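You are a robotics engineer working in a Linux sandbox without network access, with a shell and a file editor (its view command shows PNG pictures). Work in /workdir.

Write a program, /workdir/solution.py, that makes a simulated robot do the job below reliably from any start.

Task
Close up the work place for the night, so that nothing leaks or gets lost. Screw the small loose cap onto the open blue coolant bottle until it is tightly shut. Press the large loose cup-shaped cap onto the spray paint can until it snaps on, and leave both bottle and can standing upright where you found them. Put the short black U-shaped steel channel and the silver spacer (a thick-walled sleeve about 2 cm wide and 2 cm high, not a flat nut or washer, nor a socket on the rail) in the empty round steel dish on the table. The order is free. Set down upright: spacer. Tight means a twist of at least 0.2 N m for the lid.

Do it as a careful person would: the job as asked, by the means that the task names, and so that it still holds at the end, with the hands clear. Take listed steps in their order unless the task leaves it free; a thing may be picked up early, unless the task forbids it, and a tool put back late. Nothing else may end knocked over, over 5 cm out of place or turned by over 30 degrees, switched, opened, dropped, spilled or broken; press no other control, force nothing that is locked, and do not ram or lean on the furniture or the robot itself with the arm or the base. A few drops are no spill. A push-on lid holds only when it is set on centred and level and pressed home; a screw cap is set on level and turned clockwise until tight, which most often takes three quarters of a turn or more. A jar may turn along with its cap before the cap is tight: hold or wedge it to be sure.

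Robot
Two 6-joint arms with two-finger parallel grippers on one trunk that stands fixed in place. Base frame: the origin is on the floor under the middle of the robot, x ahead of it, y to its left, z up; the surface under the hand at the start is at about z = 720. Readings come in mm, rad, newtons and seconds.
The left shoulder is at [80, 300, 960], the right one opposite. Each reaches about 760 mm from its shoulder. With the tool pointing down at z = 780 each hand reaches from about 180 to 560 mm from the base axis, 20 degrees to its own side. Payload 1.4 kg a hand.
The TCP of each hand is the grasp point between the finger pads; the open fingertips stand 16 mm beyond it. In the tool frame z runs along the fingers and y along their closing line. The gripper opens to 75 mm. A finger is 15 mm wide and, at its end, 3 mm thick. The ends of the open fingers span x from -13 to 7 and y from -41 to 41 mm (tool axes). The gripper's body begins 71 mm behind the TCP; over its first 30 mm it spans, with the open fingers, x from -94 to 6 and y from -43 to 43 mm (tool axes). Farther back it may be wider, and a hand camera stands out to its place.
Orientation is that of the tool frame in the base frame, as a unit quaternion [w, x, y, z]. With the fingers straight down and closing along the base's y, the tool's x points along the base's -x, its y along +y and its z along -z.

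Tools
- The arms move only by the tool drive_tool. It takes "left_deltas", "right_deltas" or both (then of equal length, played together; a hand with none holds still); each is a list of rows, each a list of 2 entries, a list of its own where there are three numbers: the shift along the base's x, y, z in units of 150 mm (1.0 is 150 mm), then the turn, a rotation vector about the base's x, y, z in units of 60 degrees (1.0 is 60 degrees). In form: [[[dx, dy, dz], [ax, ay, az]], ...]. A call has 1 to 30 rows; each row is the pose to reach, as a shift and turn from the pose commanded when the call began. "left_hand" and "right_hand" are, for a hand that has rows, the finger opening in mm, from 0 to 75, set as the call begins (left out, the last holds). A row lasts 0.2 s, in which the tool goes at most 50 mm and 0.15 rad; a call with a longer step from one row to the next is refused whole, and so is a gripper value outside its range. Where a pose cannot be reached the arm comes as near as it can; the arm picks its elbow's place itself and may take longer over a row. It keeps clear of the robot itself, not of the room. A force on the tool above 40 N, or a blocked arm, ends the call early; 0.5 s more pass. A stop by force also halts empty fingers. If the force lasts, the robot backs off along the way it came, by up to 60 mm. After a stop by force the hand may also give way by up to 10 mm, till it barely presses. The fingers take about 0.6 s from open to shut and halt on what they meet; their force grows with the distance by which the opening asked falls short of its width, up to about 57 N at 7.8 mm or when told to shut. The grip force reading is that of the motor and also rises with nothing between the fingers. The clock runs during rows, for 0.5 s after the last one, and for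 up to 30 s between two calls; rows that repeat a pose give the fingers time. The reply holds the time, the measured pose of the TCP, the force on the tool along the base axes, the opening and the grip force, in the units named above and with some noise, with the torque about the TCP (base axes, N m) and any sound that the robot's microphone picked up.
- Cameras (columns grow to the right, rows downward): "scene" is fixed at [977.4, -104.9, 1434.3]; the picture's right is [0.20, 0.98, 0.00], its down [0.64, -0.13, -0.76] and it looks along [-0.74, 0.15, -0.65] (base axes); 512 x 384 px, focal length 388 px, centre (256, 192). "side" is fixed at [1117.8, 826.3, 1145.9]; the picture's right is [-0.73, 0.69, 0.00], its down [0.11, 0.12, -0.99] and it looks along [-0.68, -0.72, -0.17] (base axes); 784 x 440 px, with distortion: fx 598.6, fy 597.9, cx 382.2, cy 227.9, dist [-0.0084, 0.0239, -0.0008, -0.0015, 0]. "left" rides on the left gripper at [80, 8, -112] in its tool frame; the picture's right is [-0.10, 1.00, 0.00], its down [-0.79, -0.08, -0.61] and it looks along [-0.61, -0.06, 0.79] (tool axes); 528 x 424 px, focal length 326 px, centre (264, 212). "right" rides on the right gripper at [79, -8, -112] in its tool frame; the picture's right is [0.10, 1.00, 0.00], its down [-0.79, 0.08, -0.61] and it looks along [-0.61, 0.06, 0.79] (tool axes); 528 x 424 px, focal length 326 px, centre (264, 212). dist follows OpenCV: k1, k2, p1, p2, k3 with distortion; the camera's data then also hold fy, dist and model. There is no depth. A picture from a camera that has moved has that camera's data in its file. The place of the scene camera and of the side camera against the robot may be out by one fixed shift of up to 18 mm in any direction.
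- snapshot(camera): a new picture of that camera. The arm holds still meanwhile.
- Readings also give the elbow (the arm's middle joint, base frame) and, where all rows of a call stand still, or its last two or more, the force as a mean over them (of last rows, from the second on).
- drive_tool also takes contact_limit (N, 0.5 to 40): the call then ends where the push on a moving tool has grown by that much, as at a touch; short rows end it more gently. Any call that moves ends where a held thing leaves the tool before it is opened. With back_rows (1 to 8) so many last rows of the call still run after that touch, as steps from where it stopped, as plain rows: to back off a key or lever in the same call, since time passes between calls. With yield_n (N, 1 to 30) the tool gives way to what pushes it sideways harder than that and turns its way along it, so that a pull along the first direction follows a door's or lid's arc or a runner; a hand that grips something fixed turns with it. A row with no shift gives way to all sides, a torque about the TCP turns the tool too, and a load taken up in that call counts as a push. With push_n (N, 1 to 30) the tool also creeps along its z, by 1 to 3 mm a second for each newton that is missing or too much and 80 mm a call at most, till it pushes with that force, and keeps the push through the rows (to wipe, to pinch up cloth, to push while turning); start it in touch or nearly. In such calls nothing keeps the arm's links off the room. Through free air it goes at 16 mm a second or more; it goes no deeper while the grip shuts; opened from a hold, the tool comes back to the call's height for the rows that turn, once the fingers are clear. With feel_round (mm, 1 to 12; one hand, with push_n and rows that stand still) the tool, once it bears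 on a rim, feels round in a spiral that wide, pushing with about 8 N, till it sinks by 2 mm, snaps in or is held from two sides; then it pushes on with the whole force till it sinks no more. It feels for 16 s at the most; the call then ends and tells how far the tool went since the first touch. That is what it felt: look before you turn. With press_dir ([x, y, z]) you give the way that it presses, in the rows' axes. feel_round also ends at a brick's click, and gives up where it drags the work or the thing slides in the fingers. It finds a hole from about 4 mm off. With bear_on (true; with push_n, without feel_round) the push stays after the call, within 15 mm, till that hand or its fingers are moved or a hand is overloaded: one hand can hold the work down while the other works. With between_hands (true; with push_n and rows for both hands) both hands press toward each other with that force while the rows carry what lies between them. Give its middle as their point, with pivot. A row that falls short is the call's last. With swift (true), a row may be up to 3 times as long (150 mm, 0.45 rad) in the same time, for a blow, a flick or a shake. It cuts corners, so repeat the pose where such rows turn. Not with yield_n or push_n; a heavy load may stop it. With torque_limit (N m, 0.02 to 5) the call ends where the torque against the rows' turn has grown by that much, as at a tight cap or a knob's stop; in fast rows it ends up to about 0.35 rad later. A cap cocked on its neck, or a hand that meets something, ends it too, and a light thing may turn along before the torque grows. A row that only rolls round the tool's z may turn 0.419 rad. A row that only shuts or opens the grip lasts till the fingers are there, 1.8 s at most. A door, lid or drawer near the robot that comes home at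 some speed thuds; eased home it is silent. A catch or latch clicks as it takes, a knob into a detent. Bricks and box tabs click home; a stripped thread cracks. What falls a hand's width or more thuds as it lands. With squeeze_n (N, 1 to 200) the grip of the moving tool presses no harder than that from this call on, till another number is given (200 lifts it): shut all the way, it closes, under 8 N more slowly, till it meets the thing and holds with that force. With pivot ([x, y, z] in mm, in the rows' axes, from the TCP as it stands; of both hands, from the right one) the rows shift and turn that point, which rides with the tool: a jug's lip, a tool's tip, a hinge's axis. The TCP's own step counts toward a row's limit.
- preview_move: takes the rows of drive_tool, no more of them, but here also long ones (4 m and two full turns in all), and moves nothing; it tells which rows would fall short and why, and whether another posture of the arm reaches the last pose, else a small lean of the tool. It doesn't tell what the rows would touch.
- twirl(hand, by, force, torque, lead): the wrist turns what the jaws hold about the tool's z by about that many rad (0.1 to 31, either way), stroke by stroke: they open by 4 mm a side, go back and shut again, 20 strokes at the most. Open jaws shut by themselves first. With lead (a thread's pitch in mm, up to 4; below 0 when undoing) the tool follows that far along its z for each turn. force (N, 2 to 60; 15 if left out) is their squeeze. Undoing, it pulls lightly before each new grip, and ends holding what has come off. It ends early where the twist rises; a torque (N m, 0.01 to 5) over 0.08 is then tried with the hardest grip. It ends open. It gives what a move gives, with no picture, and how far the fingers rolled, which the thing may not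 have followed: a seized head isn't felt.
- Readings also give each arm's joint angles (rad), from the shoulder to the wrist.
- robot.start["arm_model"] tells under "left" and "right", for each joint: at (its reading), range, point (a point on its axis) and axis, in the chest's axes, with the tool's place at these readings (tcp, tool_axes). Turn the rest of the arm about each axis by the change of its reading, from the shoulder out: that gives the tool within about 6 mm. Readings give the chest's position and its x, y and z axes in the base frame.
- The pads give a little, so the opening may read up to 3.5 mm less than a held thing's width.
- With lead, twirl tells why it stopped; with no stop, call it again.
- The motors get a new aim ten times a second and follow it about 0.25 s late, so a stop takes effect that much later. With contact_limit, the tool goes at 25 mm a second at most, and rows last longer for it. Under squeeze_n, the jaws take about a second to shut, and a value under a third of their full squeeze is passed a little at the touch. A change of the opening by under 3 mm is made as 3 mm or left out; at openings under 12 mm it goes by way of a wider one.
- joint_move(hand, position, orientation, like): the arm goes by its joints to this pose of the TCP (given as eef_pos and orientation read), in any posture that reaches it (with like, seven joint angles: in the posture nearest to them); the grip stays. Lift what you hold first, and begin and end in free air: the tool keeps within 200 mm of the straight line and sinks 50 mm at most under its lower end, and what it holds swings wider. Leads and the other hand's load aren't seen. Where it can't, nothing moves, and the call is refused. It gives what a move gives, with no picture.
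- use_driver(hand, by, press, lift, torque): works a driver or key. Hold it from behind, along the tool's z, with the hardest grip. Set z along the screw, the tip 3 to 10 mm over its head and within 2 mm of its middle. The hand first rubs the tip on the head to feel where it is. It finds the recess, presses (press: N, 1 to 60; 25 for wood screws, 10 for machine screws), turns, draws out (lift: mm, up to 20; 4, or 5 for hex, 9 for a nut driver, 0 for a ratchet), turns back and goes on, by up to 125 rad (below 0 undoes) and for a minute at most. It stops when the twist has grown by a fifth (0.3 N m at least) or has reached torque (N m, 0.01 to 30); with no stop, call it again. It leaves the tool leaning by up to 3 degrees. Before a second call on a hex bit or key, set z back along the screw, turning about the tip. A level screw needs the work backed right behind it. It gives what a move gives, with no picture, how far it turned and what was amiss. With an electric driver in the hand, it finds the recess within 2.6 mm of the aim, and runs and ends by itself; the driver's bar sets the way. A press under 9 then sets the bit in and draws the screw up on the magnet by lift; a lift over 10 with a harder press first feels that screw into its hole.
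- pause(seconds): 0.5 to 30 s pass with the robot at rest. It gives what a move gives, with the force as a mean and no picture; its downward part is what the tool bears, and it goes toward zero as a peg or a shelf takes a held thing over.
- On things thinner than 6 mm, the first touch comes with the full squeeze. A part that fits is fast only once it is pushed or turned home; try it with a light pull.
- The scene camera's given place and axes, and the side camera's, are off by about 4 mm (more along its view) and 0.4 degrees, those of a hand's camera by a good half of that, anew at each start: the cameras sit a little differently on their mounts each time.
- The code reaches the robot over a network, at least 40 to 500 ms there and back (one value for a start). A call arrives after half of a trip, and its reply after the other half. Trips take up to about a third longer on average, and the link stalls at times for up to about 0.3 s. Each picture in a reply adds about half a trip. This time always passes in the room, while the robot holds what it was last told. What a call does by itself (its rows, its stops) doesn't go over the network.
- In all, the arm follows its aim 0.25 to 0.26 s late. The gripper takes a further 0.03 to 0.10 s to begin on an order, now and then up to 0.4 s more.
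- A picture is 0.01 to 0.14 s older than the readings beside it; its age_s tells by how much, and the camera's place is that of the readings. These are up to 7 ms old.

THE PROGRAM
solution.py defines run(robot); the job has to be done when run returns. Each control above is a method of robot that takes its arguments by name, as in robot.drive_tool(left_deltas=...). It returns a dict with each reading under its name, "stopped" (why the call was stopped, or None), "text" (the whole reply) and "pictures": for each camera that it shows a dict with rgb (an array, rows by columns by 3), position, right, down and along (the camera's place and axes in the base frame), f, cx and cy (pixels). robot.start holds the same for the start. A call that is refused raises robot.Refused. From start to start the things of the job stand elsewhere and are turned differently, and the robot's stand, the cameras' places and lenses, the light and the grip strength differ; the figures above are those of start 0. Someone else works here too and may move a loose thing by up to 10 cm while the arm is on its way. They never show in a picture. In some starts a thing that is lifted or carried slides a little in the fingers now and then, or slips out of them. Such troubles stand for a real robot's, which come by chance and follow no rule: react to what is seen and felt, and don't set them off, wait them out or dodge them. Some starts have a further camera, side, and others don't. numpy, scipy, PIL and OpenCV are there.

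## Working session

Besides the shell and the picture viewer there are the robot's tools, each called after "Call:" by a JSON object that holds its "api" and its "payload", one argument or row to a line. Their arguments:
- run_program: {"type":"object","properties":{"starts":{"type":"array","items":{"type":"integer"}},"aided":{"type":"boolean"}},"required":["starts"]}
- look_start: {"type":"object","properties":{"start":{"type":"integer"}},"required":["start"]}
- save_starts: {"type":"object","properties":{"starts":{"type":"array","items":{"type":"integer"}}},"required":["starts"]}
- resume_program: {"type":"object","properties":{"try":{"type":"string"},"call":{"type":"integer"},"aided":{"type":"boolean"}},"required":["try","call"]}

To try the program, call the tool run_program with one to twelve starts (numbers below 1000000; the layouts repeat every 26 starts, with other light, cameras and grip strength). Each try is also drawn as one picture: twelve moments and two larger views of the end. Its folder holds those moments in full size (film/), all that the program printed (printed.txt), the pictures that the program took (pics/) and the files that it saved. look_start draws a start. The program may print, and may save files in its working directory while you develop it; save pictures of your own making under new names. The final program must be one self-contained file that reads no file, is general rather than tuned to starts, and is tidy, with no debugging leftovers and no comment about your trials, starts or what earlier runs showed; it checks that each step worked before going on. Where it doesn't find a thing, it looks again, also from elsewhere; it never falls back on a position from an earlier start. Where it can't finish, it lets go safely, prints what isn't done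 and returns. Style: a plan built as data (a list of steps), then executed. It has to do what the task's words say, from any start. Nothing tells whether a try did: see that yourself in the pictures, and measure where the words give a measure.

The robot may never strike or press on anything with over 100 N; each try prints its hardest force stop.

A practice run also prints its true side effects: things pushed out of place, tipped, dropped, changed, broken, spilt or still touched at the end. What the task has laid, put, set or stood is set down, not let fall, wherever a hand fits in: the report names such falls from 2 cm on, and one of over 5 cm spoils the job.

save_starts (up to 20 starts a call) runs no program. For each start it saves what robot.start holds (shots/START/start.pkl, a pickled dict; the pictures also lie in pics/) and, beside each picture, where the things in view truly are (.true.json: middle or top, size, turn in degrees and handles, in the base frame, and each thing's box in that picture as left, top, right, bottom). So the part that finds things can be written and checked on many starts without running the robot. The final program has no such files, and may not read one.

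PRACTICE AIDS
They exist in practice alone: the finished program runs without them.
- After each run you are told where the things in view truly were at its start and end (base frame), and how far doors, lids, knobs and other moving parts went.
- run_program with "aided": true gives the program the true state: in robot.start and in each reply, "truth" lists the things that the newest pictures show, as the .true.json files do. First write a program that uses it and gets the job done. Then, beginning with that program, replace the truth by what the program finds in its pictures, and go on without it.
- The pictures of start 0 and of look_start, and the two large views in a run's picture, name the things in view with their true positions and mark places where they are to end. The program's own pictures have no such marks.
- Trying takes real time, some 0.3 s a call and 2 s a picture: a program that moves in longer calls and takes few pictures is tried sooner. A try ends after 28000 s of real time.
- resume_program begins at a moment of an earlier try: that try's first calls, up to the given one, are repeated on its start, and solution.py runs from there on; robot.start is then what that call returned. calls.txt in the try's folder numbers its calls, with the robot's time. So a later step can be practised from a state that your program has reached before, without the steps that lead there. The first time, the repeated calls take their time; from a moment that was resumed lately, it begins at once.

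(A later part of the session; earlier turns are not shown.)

Call:
{"api": "run_program", "payload": {
  "starts": [128,129,153,157,161,165,169,173,177,184,188,192]
}}

```text
start 128: the program ran to its end; ended at 545 s after 265 calls; force stops 0; side effects: none; picture: runs/051_start128/film.png
truly, at the start (base frame, mm): coolant bottle middle [479.0, 293.0, 831.0], turned 104.0 degrees; spray can middle [500.0, -291.0, 809.0], turned -57.0 degrees; steel channel middle [512.0, -77.0, 733.0], turned -31.0 degrees; dish top [641.0, 76.0, 734.0], turned -85.0 degrees; steel spacer middle [464.0, 82.0, 730.0], turned 156.0 degrees; lid middle [620.0, -220.0, 746.0], turned -90.0 degrees; cross screwdriver middle [715.0, -400.0, 735.0], turned -86.0 degrees; nut middle [695.0, 510.0, 724.0], turned -90.0 degrees; flat screwdriver middle [765.0, -420.0, 735.0], turned -83.0 degrees; nut middle [701.0, 482.0, 724.0], turned -65.0 degrees; socket middle [712.0, 586.0, 742.0], turned -90.0 degrees; socket middle [712.0, 619.0, 742.0], turned -90.0 degrees; nut middle [707.0, 454.0, 724.0], turned -40.0 degrees; socket middle [712.0, 652.0, 742.0], turned -90.0 degrees; socket middle [712.0, 685.0, 742.0], turned -90.0 degrees; socket middle [712.0, 718.0, 742.0], turned -90.0 degrees
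truly, at the end (base frame, mm): coolant bottle middle [477.0, 291.0, 832.0], turned 106.0 degrees; spray can middle [501.0, -291.0, 809.0], turned -57.0 degrees; steel channel middle [666.0, 71.0, 747.0], turned 68.0 degrees; dish top [641.0, 76.0, 734.0], turned -85.0 degrees; steel spacer middle [612.0, 89.0, 744.0], turned 161.0 degrees; lid middle [477.0, 291.0, 936.0], turned 109.0 degrees; lid middle [501.0, -291.0, 893.0], turned -82.0 degrees
truly, parts that move: pliers handle turns from 0 (shut) to 28 (open) degrees: 0 at the start, 0 to 0 on the way, 0 at the end
The cap is tight: the turning hand reads 0.58 N m, the holding hand 0.38.
All is done.

start 129: the program ran to its end; ended at 477 s after 237 calls; force stops 0; side effects: none; picture: runs/051_start129/film.png
truly, at the start (base frame, mm): coolant bottle middle [426.0, 202.0, 831.0], turned -120.0 degrees; spray can middle [447.0, -296.0, 809.0], turned 13.0 degrees; steel channel middle [432.0, -11.0, 733.0], turned 98.0 degrees; dish top [611.0, 13.0, 734.0], turned -114.0 degrees; steel spacer middle [454.0, -74.0, 730.0], turned -86.0 degrees; lid middle [570.0, -220.0, 746.0], turned -90.0 degrees; lid middle [590.0, 200.0, 731.0], turned -90.0 degrees; washer middle [650.0, 290.0, 721.0], turned -90.0 degrees; washer middle [650.0, 350.0, 721.0], turned -90.0 degrees; washer middle [658.0, 320.0, 721.0], turned -90.0 degrees; cross screwdriver middle [665.0, -400.0, 735.0], turned -86.0 degrees; nut middle [657.0, 454.0, 724.0], turned -40.0 degrees; nut middle [651.0, 482.0, 724.0], turned -65.0 degrees; flat screwdriver middle [715.0, -420.0, 735.0], turned -83.0 degrees; nut middle [645.0, 510.0, 724.0], turned -90.0 degrees; steel parts dish middle [611.0, 13.0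, 741.0], turned -114.0 degrees
truly, at the end (base frame, mm): coolant bottle middle [426.0, 205.0, 832.0], turned -122.0 degrees; spray can middle [448.0, -296.0, 809.0], turned 13.0 degrees; steel channel middle [623.0, 19.0, 747.0], turned 119.0 degrees; dish top [611.0, 13.0, 734.0], turned -114.0 degrees; steel spacer middle [579.0, -5.0, 744.0], turned -83.0 degrees; lid middle [426.0, 205.0, 936.0], turned 93.0 degrees; lid middle [448.0, -296.0, 893.0], turned -69.0 degrees
truly, parts that move: pliers handle turns from 0 (shut) to 28 (open) degrees: 0 at the start, 0 to 0 on the way, 0 at the end
The cap is tight: the turning hand reads 0.66 N m, the holding hand 0.51.
All is done.

start 153: the program ran to its end; ended at 598 s after 292 calls; force stops 0; side effects: none; picture: runs/051_start153/film.png
truly, at the start (base frame, mm): coolant bottle middle [409.0, 241.0, 831.0], turned 179.0 degrees; spray can middle [420.0, -309.0, 809.0], turned 98.0 degrees; steel channel middle [396.0, -88.0, 733.0], turned 56.0 degrees; dish top [606.0, -41.0, 734.0], turned 3.0 degrees; steel spacer middle [479.0, -11.0, 730.0], turned -39.0 degrees; washer middle [650.0, 300.0, 721.0], turned -90.0 degrees; lid middle [590.0, 150.0, 731.0], turned -90.0 degrees; washer middle [658.0, 270.0, 721.0], turned -90.0 degrees; washer middle [650.0, 240.0, 721.0], turned -90.0 degrees; nut middle [657.0, 404.0, 724.0], turned -40.0 degrees; nut middle [651.0, 432.0, 724.0], turned -65.0 degrees; nut middle [645.0, 460.0, 724.0], turned -90.0 degrees; lid middle [570.0, -270.0, 746.0], turned -90.0 degrees; socket middle [662.0, 536.0, 742.0], turned -90.0 degrees; hex key middle [780.0, 380.0, 722.0], turned -140.0 degrees; socket middle [662.0, 569.0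, 742.0], turned -90.0 degrees
truly, at the end (base frame, mm): coolant bottle middle [406.0, 245.0, 832.0], turned -177.0 degrees; spray can middle [421.0, -310.0, 809.0], turned 98.0 degrees; steel channel middle [622.0, -30.0, 747.0], turned 115.0 degrees; dish top [606.0, -41.0, 734.0], turned 3.0 degrees; steel spacer middle [584.0, -52.0, 744.0], turned -48.0 degrees; lid middle [406.0, 245.0, 936.0], turned -17.0 degrees; lid middle [421.0, -310.0, 893.0], turned -65.0 degrees
truly, parts that move: pliers handle turns from 0 (shut) to 28 (open) degrees: 0 at the start, 0 to 0 on the way, 0 at the end
The cap is tight: the turning hand reads 0.62 N m, the holding hand 0.46.
All is done.

start 157: the program ran to its end; ended at 439 s after 224 calls; force stops 0; side effects: none; picture: runs/051_start157/film.png
truly, at the start (base frame, mm): coolant bottle middle [396.0, 195.0, 831.0], turned -87.0 degrees; spray can middle [414.0, -266.0, 809.0], turned -64.0 degrees; steel channel middle [372.0, -70.0, 733.0], turned -92.0 degrees; dish top [542.0, 35.0, 734.0], turned -154.0 degrees; steel spacer middle [323.0, -40.0, 730.0], turned -88.0 degrees; lid middle [540.0, 200.0, 731.0], turned -90.0 degrees; washer middle [600.0, 290.0, 721.0], turned -90.0 degrees; lid middle [520.0, -220.0, 746.0], turned -90.0 degrees; washer middle [600.0, 350.0, 721.0], turned -90.0 degrees; washer middle [608.0, 320.0, 721.0], turned -90.0 degrees; nut middle [607.0, 454.0, 724.0], turned -40.0 degrees; nut middle [601.0, 482.0, 724.0], turned -65.0 degrees; nut middle [595.0, 510.0, 724.0], turned -90.0 degrees; steel parts dish middle [542.0, 35.0, 741.0], turned -154.0 degrees; cross screwdriver middle [615.0, -400.0, 735.0], turned -86.0 degrees;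 hex key middle [730.0, 430.0, 722.0], turned -140.0 degrees
truly, at the end (base frame, mm): coolant bottle middle [398.0, 196.0, 832.0], turned -91.0 degrees; spray can middle [414.0, -266.0, 809.0], turned -64.0 degrees; steel channel middle [564.0, 25.0, 747.0], turned -119.0 degrees; dish top [542.0, 35.0, 734.0], turned -154.0 degrees; steel spacer middle [525.0, 36.0, 744.0], turned -64.0 degrees; lid middle [398.0, 196.0, 936.0], turned 86.0 degrees; lid middle [414.0, -266.0, 893.0], turned -158.0 degrees; washer middle [600.0, 290.0, 721.0], turned -90.0 degrees; washer middle [600.0, 350.0, 721.0], turned -90.0 degrees; washer middle [608.0, 320.0, 721.0], turned -90.0 degrees; cross screwdriver middle [615.0, -400.0, 735.0], turned -86.0 degrees
truly, parts that move: pliers handle turns from 0 (shut) to 28 (open) degrees: 0 at the start, 0 to 0 on the way, 0 at the end
The cap is tight: the turning hand reads 0.69 N m, the holding hand 0.46.
All is done.

start 161: the program ran to its end; ended at 433 s after 219 calls; force stops 0; side effects: none; picture: runs/051_start161/film.png
truly, at the start (base frame, mm): coolant bottle middle [455.0, 316.0, 831.0], turned -120.0 degrees; spray can middle [471.0, -256.0, 809.0], turned 161.0 degrees; steel channel middle [402.0, -12.0, 733.0], turned -94.0 degrees; dish top [578.0, -39.0, 734.0], turned 163.0 degrees; steel spacer middle [418.0, 57.0, 730.0], turned 40.0 degrees; lid middle [570.0, -220.0, 746.0], turned -90.0 degrees; cross screwdriver middle [665.0, -400.0, 735.0], turned -86.0 degrees; steel parts dish middle [578.0, -39.0, 741.0], turned 163.0 degrees; nut middle [645.0, 510.0, 724.0], turned -90.0 degrees; flat screwdriver middle [715.0, -420.0, 735.0], turned -83.0 degrees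; nut middle [651.0, 482.0, 724.0], turned -65.0 degrees; nut middle [657.0, 454.0, 724.0], turned -40.0 degrees; washer middle [650.0, 350.0, 721.0], turned -90.0 degrees; insulating tape middle [675.0, -585.0, 729.0], turned -90.0 degrees; washer middle [658.0, 320.0, 721.0], turned -90.0 degrees; washer middle [650.0, 290.0, 721.0], turned -90.0 degrees
truly, at the end (base frame, mm): coolant bottle middle [460.0, 314.0, 831.0], turned -118.0 degrees; spray can middle [471.0, -256.0, 809.0], turned 161.0 degrees; steel channel middle [599.0, -29.0, 747.0], turned -63.0 degrees; dish top [578.0, -39.0, 734.0], turned 163.0 degrees; steel spacer middle [557.0, -53.0, 744.0], turned 54.0 degrees; lid middle [460.0, 314.0, 935.0], turned 12.0 degrees; lid middle [471.0, -256.0, 893.0], turned -63.0 degrees
truly, parts that move: pliers handle turns from 0 (shut) to 28 (open) degrees: 0 at the start, 0 to 0 on the way, 0 at the end
The cap is tight: the turning hand reads 0.79 N m, the holding hand 0.60.
All is done.

start 165: the program ran to its end; ended at 618 s after 301 calls; force stops 0; side effects: none; picture: runs/051_start165/film.png
truly, at the start (base frame, mm): coolant bottle middle [429.0, 255.0, 831.0], turned -178.0 degrees; spray can middle [543.0, -176.0, 809.0], turned 109.0 degrees; steel channel middle [432.0, -100.0, 733.0], turned -4.0 degrees; dish top [614.0, -26.0, 734.0], turned 179.0 degrees; steel spacer middle [475.0, -32.0, 730.0], turned -172.0 degrees; lid middle [570.0, -270.0, 746.0], turned -90.0 degrees; cross screwdriver middle [665.0, -450.0, 735.0], turned -86.0 degrees; lid middle [590.0, 150.0, 731.0], turned -90.0 degrees; steel parts dish middle [614.0, -26.0, 741.0], turned 179.0 degrees; flat screwdriver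 middle [715.0, -470.0, 735.0], turned -83.0 degrees; washer middle [650.0, 300.0, 721.0], turned -90.0 degrees; washer middle [650.0, 240.0, 721.0], turned -90.0 degrees; washer middle [658.0, 270.0, 721.0], turned -90.0 degrees; nut middle [657.0, 404.0, 724.0], turned -40.0 degrees; nut middle [651.0, 432.0, 724.0], turned -65.0 degrees; nut middle [645.0, 460.0, 724.0], turned -90.0 degrees
truly, at the end (base frame, mm): coolant bottle middle [427.0, 255.0, 832.0], turned -178.0 degrees; spray can middle [545.0, -176.0, 809.0], turned 111.0 degrees; steel channel middle [629.0, -18.0, 747.0], turned -62.0 degrees; dish top [614.0, -26.0, 734.0], turned 179.0 degrees; steel spacer middle [585.0, -42.0, 744.0], turned -151.0 degrees; lid middle [427.0, 255.0, 936.0], turned -43.0 degrees; lid middle [545.0, -176.0, 893.0], turned -155.0 degrees
truly, parts that move: pliers handle turns from 0 (shut) to 28 (open) degrees: 0 at the start, 0 to 0 on the way, 0 at the end
Trouble in trying to stand the spacer in the dish: stopped in row 4 (right hand): the held thing left the tool; the commanded pose is now the measured one.
The cap is tight: the turning hand reads 0.67 N m, the holding hand 0.47.
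All is done.

start 169: the program ran to its end; ended at 594 s after 261 calls; force stops 0; side effects: none; picture: runs/051_start169/film.png
truly, at the start (base frame, mm): coolant bottle middle [456.0, 276.0, 831.0], turned 108.0 degrees; spray can middle [359.0, -58.0, 809.0], turned -100.0 degrees; steel channel middle [409.0, 39.0, 733.0], turned -97.0 degrees; dish top [548.0, 121.0, 734.0], turned -178.0 degrees; steel spacer middle [404.0, 131.0, 730.0], turned 40.0 degrees; lid middle [520.0, -170.0, 746.0], turned -90.0 degrees; cross screwdriver middle [615.0, -350.0, 735.0], turned -86.0 degrees; lid middle [540.0, 250.0, 731.0], turned -90.0 degrees; flat screwdriver middle [665.0, -370.0, 735.0], turned -83.0 degrees; steel parts dish middle [548.0, 121.0, 741.0], turned -178.0 degrees; washer middle [600.0, 340.0, 721.0], turned -90.0 degrees; washer middle [608.0, 370.0, 721.0], turned -90.0 degrees; washer middle [600.0, 400.0, 721.0], turned -90.0 degrees; insulating tape middle [625.0, -535.0, 729.0], turned -90.0 degrees; sponge middle [750.0, -280.0, 736.0]; nut middle [607.0, 504.0, 724.0], turned -40.0 degrees
truly, at the end (base frame, mm): coolant bottle middle [453.0, 277.0, 832.0], turned 112.0 degrees; spray can middle [359.0, -58.0, 809.0], turned -100.0 degrees; steel channel middle [568.0, 115.0, 747.0], turned -110.0 degrees; dish top [548.0, 121.0, 734.0], turned -178.0 degrees; steel spacer middle [515.0, 135.0, 744.0], turned 47.0 degrees; lid middle [453.0, 277.0, 936.0], turned 148.0 degrees; lid middle [359.0, -58.0, 893.0], turned -67.0 degrees; steel parts dish middle [548.0, 121.0, 741.0], turned -178.0 degrees; washer middle [600.0, 340.0, 721.0], turned -90.0 degrees; washer middle [600.0, 400.0, 721.0],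 turned -90.0 degrees; washer middle [608.0, 370.0, 721.0], turned -90.0 degrees; cross screwdriver middle [615.0, -350.0, 735.0], turned -86.0 degrees
truly, parts that move: pliers handle turns from 0 (shut) to 28 (open) degrees: 0 at the start, 0 to 0 on the way, 0 at the end
The cap is tight: the turning hand reads 0.65 N m, the holding hand 0.45.
All is done.

start 173: the program ran to its end; ended at 436 s after 222 calls; force stops 0; side effects: none; picture: runs/051_start173/film.png
truly, at the start (base frame, mm): coolant bottle middle [460.0, 249.0, 831.0], turned -137.0 degrees; spray can middle [445.0, -255.0, 809.0], turned -59.0 degrees; steel channel middle [399.0, -23.0, 733.0], turned 63.0 degrees; dish top [585.0, -66.0, 734.0], turned -116.0 degrees; steel spacer middle [521.0, 120.0, 730.0], turned 164.0 degrees; lid middle [570.0, -220.0, 746.0], turned -90.0 degrees; cross screwdriver middle [665.0, -400.0, 735.0], turned -86.0 degrees; lid middle [590.0, 200.0, 731.0], turned -90.0 degrees; steel parts dish middle [585.0, -66.0, 741.0], turned -116.0 degrees; flat screwdriver middle [715.0, -420.0, 735.0], turned -83.0 degrees; washer middle [650.0, 290.0, 721.0], turned -90.0 degrees; washer middle [650.0, 350.0, 721.0], turned -90.0 degrees; washer middle [658.0, 320.0, 721.0], turned -90.0 degrees; nut middle [657.0, 454.0, 724.0], turned -40.0 degrees; nut middle [651.0, 482.0, 724.0], turned -65.0 degrees; insulating tape middle [675.0, -585.0, 729.0], turned -90.0 degrees
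truly, at the end (base frame, mm): coolant bottle middle [464.0, 247.0, 832.0], turned -135.0 degrees; spray can middle [445.0, -255.0, 809.0], turned -59.0 degrees; steel channel middle [605.0, -59.0, 747.0], turned 115.0 degrees; dish top [585.0, -66.0, 734.0], turned -116.0 degrees; steel spacer middle [560.0, -66.0, 744.0], turned 149.0 degrees; lid middle [464.0, 247.0, 936.0], turned -30.0 degrees; lid middle [445.0, -255.0, 893.0], turned -48.0 degrees
truly, parts that move: pliers handle turns from 0 (shut) to 28 (open) degrees: 0 at the start, 0 to 0 on the way, 0 at the end
The cap is tight: the turning hand reads 0.89 N m, the holding hand 0.69.
All is done.

start 177: the program ran to its end; ended at 604 s after 283 calls; force stops 0; side effects: none; picture: runs/051_start177/film.png
truly, at the start (base frame, mm): coolant bottle middle [488.0, 273.0, 831.0], turned 104.0 degrees; spray can middle [480.0, -309.0, 809.0], turned 174.0 degrees; steel channel middle [534.0, -144.0, 733.0], turned 86.0 degrees; dish top [561.0, 34.0, 734.0], turned 1.0 degrees; steel spacer middle [395.0, -50.0, 730.0], turned 120.0 degrees; lid middle [570.0, -220.0, 746.0], turned -90.0 degrees; cross screwdriver middle [665.0, -400.0, 735.0], turned -86.0 degrees; lid middle [590.0, 200.0, 731.0], turned -90.0 degrees; flat screwdriver middle [715.0, -420.0, 735.0], turned -83.0 degrees; washer middle [650.0, 290.0, 721.0], turned -90.0 degrees; washer middle [650.0, 350.0, 721.0], turned -90.0 degrees; washer middle [658.0, 320.0, 721.0], turned -90.0 degrees; steel parts dish middle [561.0, 34.0, 741.0], turned 1.0 degrees; nut middle [657.0, 454.0, 724.0], turned -40.0 degrees; nut middle [651.0, 482.0, 724.0], turned -65.0 degrees; nut middle [645.0,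 510.0, 724.0], turned -90.0 degrees
truly, at the end (base frame, mm): coolant bottle middle [486.0, 273.0, 832.0], turned 105.0 degrees; spray can middle [481.0, -309.0, 809.0], turned 173.0 degrees; steel channel middle [575.0, 45.0, 747.0], turned 122.0 degrees; dish top [561.0, 34.0, 734.0], turned 1.0 degrees; steel spacer middle [533.0, 32.0, 744.0], turned 127.0 degrees; lid middle [486.0, 273.0, 936.0], turned 51.0 degrees; lid middle [481.0, -309.0, 893.0], turned -56.0 degrees
truly, parts that move: pliers handle turns from 0 (shut) to 28 (open) degrees: 0 at the start, 0 to 0 on the way, 0 at the end
The cap is tight: the turning hand reads 0.70 N m, the holding hand 0.55.
All is done.

start 184: the program ran to its end; ended at 537 s after 246 calls; force stops 0; side effects: none; picture: runs/051_start184/film.png
truly, at the start (base frame, mm): coolant bottle middle [390.0, 260.0, 831.0], turned -138.0 degrees; spray can middle [405.0, -240.0, 809.0], turned -61.0 degrees; steel channel middle [345.0, 73.0, 733.0], turned -90.0 degrees; dish top [501.0, 8.0, 734.0], turned -105.0 degrees; steel spacer middle [450.0, 171.0, 730.0], turned -99.0 degrees; lid middle [540.0, 250.0, 731.0], turned -90.0 degrees; washer middle [600.0, 340.0, 721.0], turned -90.0 degrees; washer middle [608.0, 370.0, 721.0], turned -90.0 degrees; washer middle [600.0, 400.0, 721.0], turned -90.0 degrees; nut middle [607.0, 504.0, 724.0], turned -40.0 degrees; lid middle [520.0, -170.0, 746.0], turned -90.0 degrees; nut middle [601.0, 532.0, 724.0], turned -65.0 degrees; nut middle [595.0, 560.0, 724.0], turned -90.0 degrees; hex key middle [730.0, 480.0, 722.0], turned -140.0 degrees; steel parts dish middle [501.0, 8.0, 741.0], turned -105.0 degrees; large washer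 middle [831.0, 318.0, 943.0], turned -82.0 degrees
truly, at the end (base frame, mm): coolant bottle middle [394.0, 256.0, 832.0], turned -138.0 degrees; spray can middle [405.0, -240.0, 809.0], turned -61.0 degrees; steel channel middle [522.0, -6.0, 747.0], turned -124.0 degrees; dish top [501.0, 8.0, 734.0], turned -105.0 degrees; steel spacer middle [472.0, 25.0, 744.0], turned -143.0 degrees; lid middle [394.0, 256.0, 936.0], turned -31.0 degrees; lid middle [405.0, -240.0, 893.0], turned -69.0 degrees; washer middle [600.0, 340.0, 721.0], turned -90.0 degrees; cross screwdriver middle [615.0, -350.0, 735.0], turned -86.0 degrees; washer middle [600.0, 400.0, 721.0], turned -90.0 degrees; washer middle [608.0, 370.0, 721.0], turned -90.0 degrees
truly, parts that move: pliers handle turns from 0 (shut) to 28 (open) degrees: 0 at the start, 0 to 0 on the way, 0 at the end
Trouble in trying to put the channel in the dish: stopped in row 7 (left hand): the held thing left the tool; the commanded pose is now the measured one.
The cap is tight: the turning hand reads 0.75 N m, the holding hand 0.57.
All is done.

start 188: the program ran to its end; ended at 613 s after 269 calls; force stops 0; side effects: none; picture: runs/051_start188/film.png
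truly, at the start (base frame, mm): coolant bottle middle [484.0, 101.0, 831.0], turned 119.0 degrees; spray can middle [499.0, -345.0, 809.0], turned -158.0 degrees; steel channel middle [480.0, -74.0, 733.0], turned -160.0 degrees; dish top [648.0, -108.0, 734.0], turned -149.0 degrees; steel spacer middle [505.0, -147.0, 730.0], turned 25.0 degrees; lid middle [620.0, -270.0, 746.0], turned -90.0 degrees; lid middle [640.0, 150.0, 731.0], turned -90.0 degrees; washer middle [700.0, 300.0, 721.0], turned -90.0 degrees; washer middle [700.0, 240.0, 721.0], turned -90.0 degrees; steel parts dish middle [648.0, -108.0, 741.0], turned -149.0 degrees; washer middle [708.0, 270.0, 721.0], turned -90.0 degrees; nut middle [707.0, 404.0, 724.0], turned -40.0 degrees; nut middle [701.0, 432.0, 724.0], turned -65.0 degrees; nut middle [695.0, 460.0, 724.0], turned -90.0 degrees; cross screwdriver middle [715.0, -450.0, 735.0], turned -86.0 degrees; socket middle [712.0, 536.0, 742.0], turned -90.0 degrees
truly, at the end (base frame, mm): coolant bottle middle [484.0, 100.0, 831.0], turned 117.0 degrees; spray can middle [501.0, -345.0, 809.0], turned -159.0 degrees; steel channel middle [668.0, -101.0, 747.0], turned 108.0 degrees; dish top [648.0, -108.0, 734.0], turned -149.0 degrees; steel spacer middle [622.0, -118.0, 744.0], turned 24.0 degrees; lid middle [501.0, -345.0, 893.0], turned -68.0 degrees; lid middle [484.0, 100.0, 935.0], turned 115.0 degrees
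truly, parts that move: pliers handle turns from 0 (shut) to 28 (open) degrees: 0 at the start, 0 to 0 on the way, 0 at the end
The cap is tight: the turning hand reads 0.67 N m, the holding hand 0.50.
All is done.

start 192: the program ran to its end; ended at 524 s after 267 calls; force stops 0; side effects: none; picture: runs/051_start192/film.png
truly, at the start (base frame, mm): coolant bottle middle [478.0, 355.0, 831.0], turned -102.0 degrees; spray can middle [364.0, -166.0, 809.0], turned 15.0 degrees; steel channel middle [373.0, 43.0, 733.0], turned -67.0 degrees; dish top [552.0, -14.0, 734.0], turned 14.0 degrees; steel spacer middle [412.0, 113.0, 730.0], turned -25.0 degrees; lid middle [520.0, -170.0, 746.0], turned -90.0 degrees; cross screwdriver middle [615.0, -350.0, 735.0], turned -86.0 degrees; flat screwdriver middle [665.0, -370.0, 735.0], turned -83.0 degrees; nut middle [595.0, 560.0, 724.0], turned -90.0 degrees; nut middle [601.0, 532.0, 724.0], turned -65.0 degrees; nut middle [607.0, 504.0, 724.0], turned -40.0 degrees; socket middle [612.0, 636.0, 742.0], turned -90.0 degrees; steel parts dish middle [552.0, -14.0, 741.0], turned 14.0 degrees; insulating tape middle [625.0, -535.0, 729.0], turned -90.0 degrees; socket middle [612.0, 669.0, 742.0], turned -90.0 degrees; socket middle [612.0, 702.0, 742.0], turned -90.0 degrees
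truly, at the end (base frame, mm): coolant bottle middle [476.0, 353.0, 831.0], turned -104.0 degrees; spray can middle [364.0, -166.0, 809.0], turned 15.0 degrees; steel channel middle [568.0, -5.0, 747.0], turned -60.0 degrees; dish top [552.0, -14.0, 734.0], turned 14.0 degrees; steel spacer middle [521.0, -33.0, 744.0], turned -44.0 degrees; lid middle [364.0, -166.0, 893.0], turned -112.0 degrees; lid middle [476.0, 353.0, 935.0], turned 35.0 degrees; cross screwdriver middle [615.0, -350.0, 735.0], turned -86.0 degrees
truly, parts that move: pliers handle turns from 0 (shut) to 28 (open) degrees: 0 at the start, 0 to 0 on the way, 0 at the end
The cap is tight: the turning hand reads 0.85 N m, the holding hand 0.64.
All is done.
```

```bash
cd /workdir; md5sum solution.py dev/final_3.py runs/051_start192/solution.py; grep -nE "truth|open\(['\"]|pickle|import |print\(|trial|debug" solution.py; python - <<'EOF'
import cv2,numpy as np,glob
ims=[]
for s in (128,129,153,157,161,165,169,173,177,184,188,192):
    f=sorted(glob.glob(f'runs/051_start{s}/film/*.png'))[-1]
    im=cv2.resize(cv2.imread(f),(400,300),interpolation=cv2.INTER_AREA); cv2.putText(im,str(s),(4,18),0,.6,(0,255,255),2); ims.append(im)
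cv2.imwrite('v/a.png',np.vstack([np.hstack(ims[i:i+4]) for i in (0,4,8)]))
EOF
```

```text
6b9c47c6a618dba86ad7ab5e21dd1224  solution.py
6b9c47c6a618dba86ad7ab5e21dd1224  dev/final_3.py
6b9c47c6a618dba86ad7ab5e21dd1224  runs/051_start192/solution.py
5:import collections
6:import functools
7:import heapq
8:import itertools
10:import cv2
11:import numpy as np
12:from scipy.optimize import least_squares
13:from scipy.spatial import ConvexHull
14:from scipy.spatial.transform import Rotation
1595:                print(f"The cap is tight: the turning hand reads {turning:.2f} N m, the holding hand {resisting:.2f}.")
1712:        print(f"Trouble in trying to {title}: {trouble}.")
1726:    print(f"Not done: {'; '.join(undone)}." if undone else "All is done.")
```

View /workdir/v/a.png

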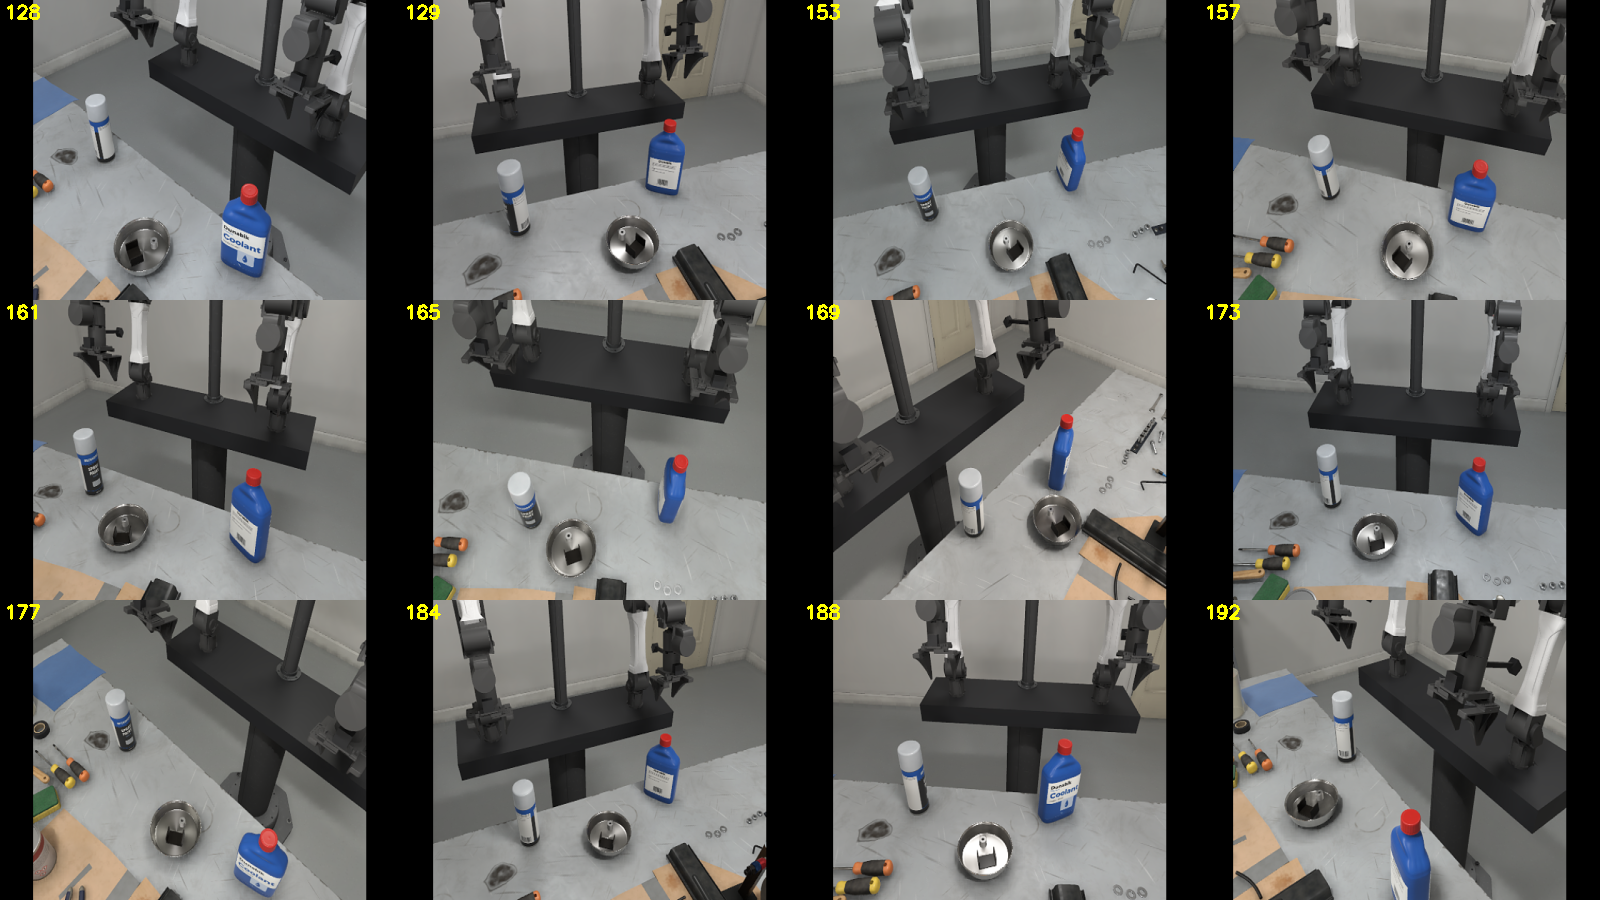

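```bash
cd /workdir && md5sum solution.py dev/final_3.py && python3 -m py_compile solution.py && echo compiled && wc -l solution.py && grep -nE "truth|open\(|pickle|imwrite|\.save\(|np\.load|imread" solution.py | head; echo "---"; grep -nE "^(import|from) " solution.py; echo "---"; tail -n 60 solution.py
```

```text
6b9c47c6a618dba86ad7ab5e21dd1224  solution.py
6b9c47c6a618dba86ad7ab5e21dd1224  dev/final_3.py
compiled
1726 solution.py
751:    def open(self, width=OPEN):
1336:            arm.open(grasp.opening)
1405:        arm.open(arm.width + play)
1510:        arm.open(arm.width + 4)     # the loosened fingers steady the bottle while it comes to rest
1529:        arm.open()
1597:            arm.open(68)
1665:            arm.open(OPEN if level else arm.width + 14)
---
5:import collections
6:import functools
7:import heapq
8:import itertools
10:import cv2
11:import numpy as np
12:from scipy.optimize import least_squares
13:from scipy.spatial import ConvexHull
14:from scipy.spatial.transform import Rotation
---
            self.back_off(arm, rot_z(bearing(pose.R[:, 2])) @ [-85, 0, 0] if level else 45 * UP)
        arm.load = None
        self.room.park(arm)

    def clear_hands(self):
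        """Set down whatever a hand still holds, park both, and see whether things are where they were."""
        room = self.room
        for arm in room.arms.values():
            load = arm.load
            if load and not arm.holds():
                room.places.pop(load.name, None)
            elif load and load.name == "bottle":
                place = standing(arm.pose @ load.pose)
                arm.touch(place @ load.pose.inverse())
                room.places["bottle"] = place
            elif load and load.name in room.places and room.places[load.name].p[2] < TABLE + CAN_SEAT / 2:
                self.back_off(arm, 45 * UP)
                continue
            self.withdraw(arm)
        for arm in room.arms.values():
            if arm.load:
                self.set_down(arm, *needed(self.plan.table_spot(arm, arm.load), f"set the {arm.load.name} down"))
                room.park(arm)
        room.glance()


Step = collections.namedtuple("Step", "title action arguments", defaults=((),))
PLAN = [
    Step("look round", Job.look_round),
    Step("put the channel in the dish", Job.put_in_dish, ("channel", False)),
    Step("stand the spacer in the dish", Job.put_in_dish, ("spacer", True)),
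    Step("press the cup onto the can", Job.cap_can),
    Step("screw the cap onto the bottle", Job.shut_bottle),
    Step("leave the bottle where it was found", Job.return_bottle),
    Step("see that bottle and can stand", Job.look_over),
]
ATTEMPTS = 4


def attempt(title, action, *arguments):
    """Whether the action went through; a reckoning that fails counts as a trouble, too."""
    try:
        action(*arguments)
        return True
    except (Trouble, LookupError, ValueError) as trouble:
        print(f"Trouble in trying to {title}: {trouble}.")
        return False


def run(robot):
    job, undone = Job(robot), []
    for step in PLAN:
        for _ in range(ATTEMPTS):
            done = attempt(step.title, step.action, job, *step.arguments)
            any(attempt("clear the hands", job.clear_hands) for _ in range(3))
            if done:
                break
        else:
            undone.append(step.title)
    print(f"Not done: {'; '.join(undone)}." if undone else "All is done.")
```

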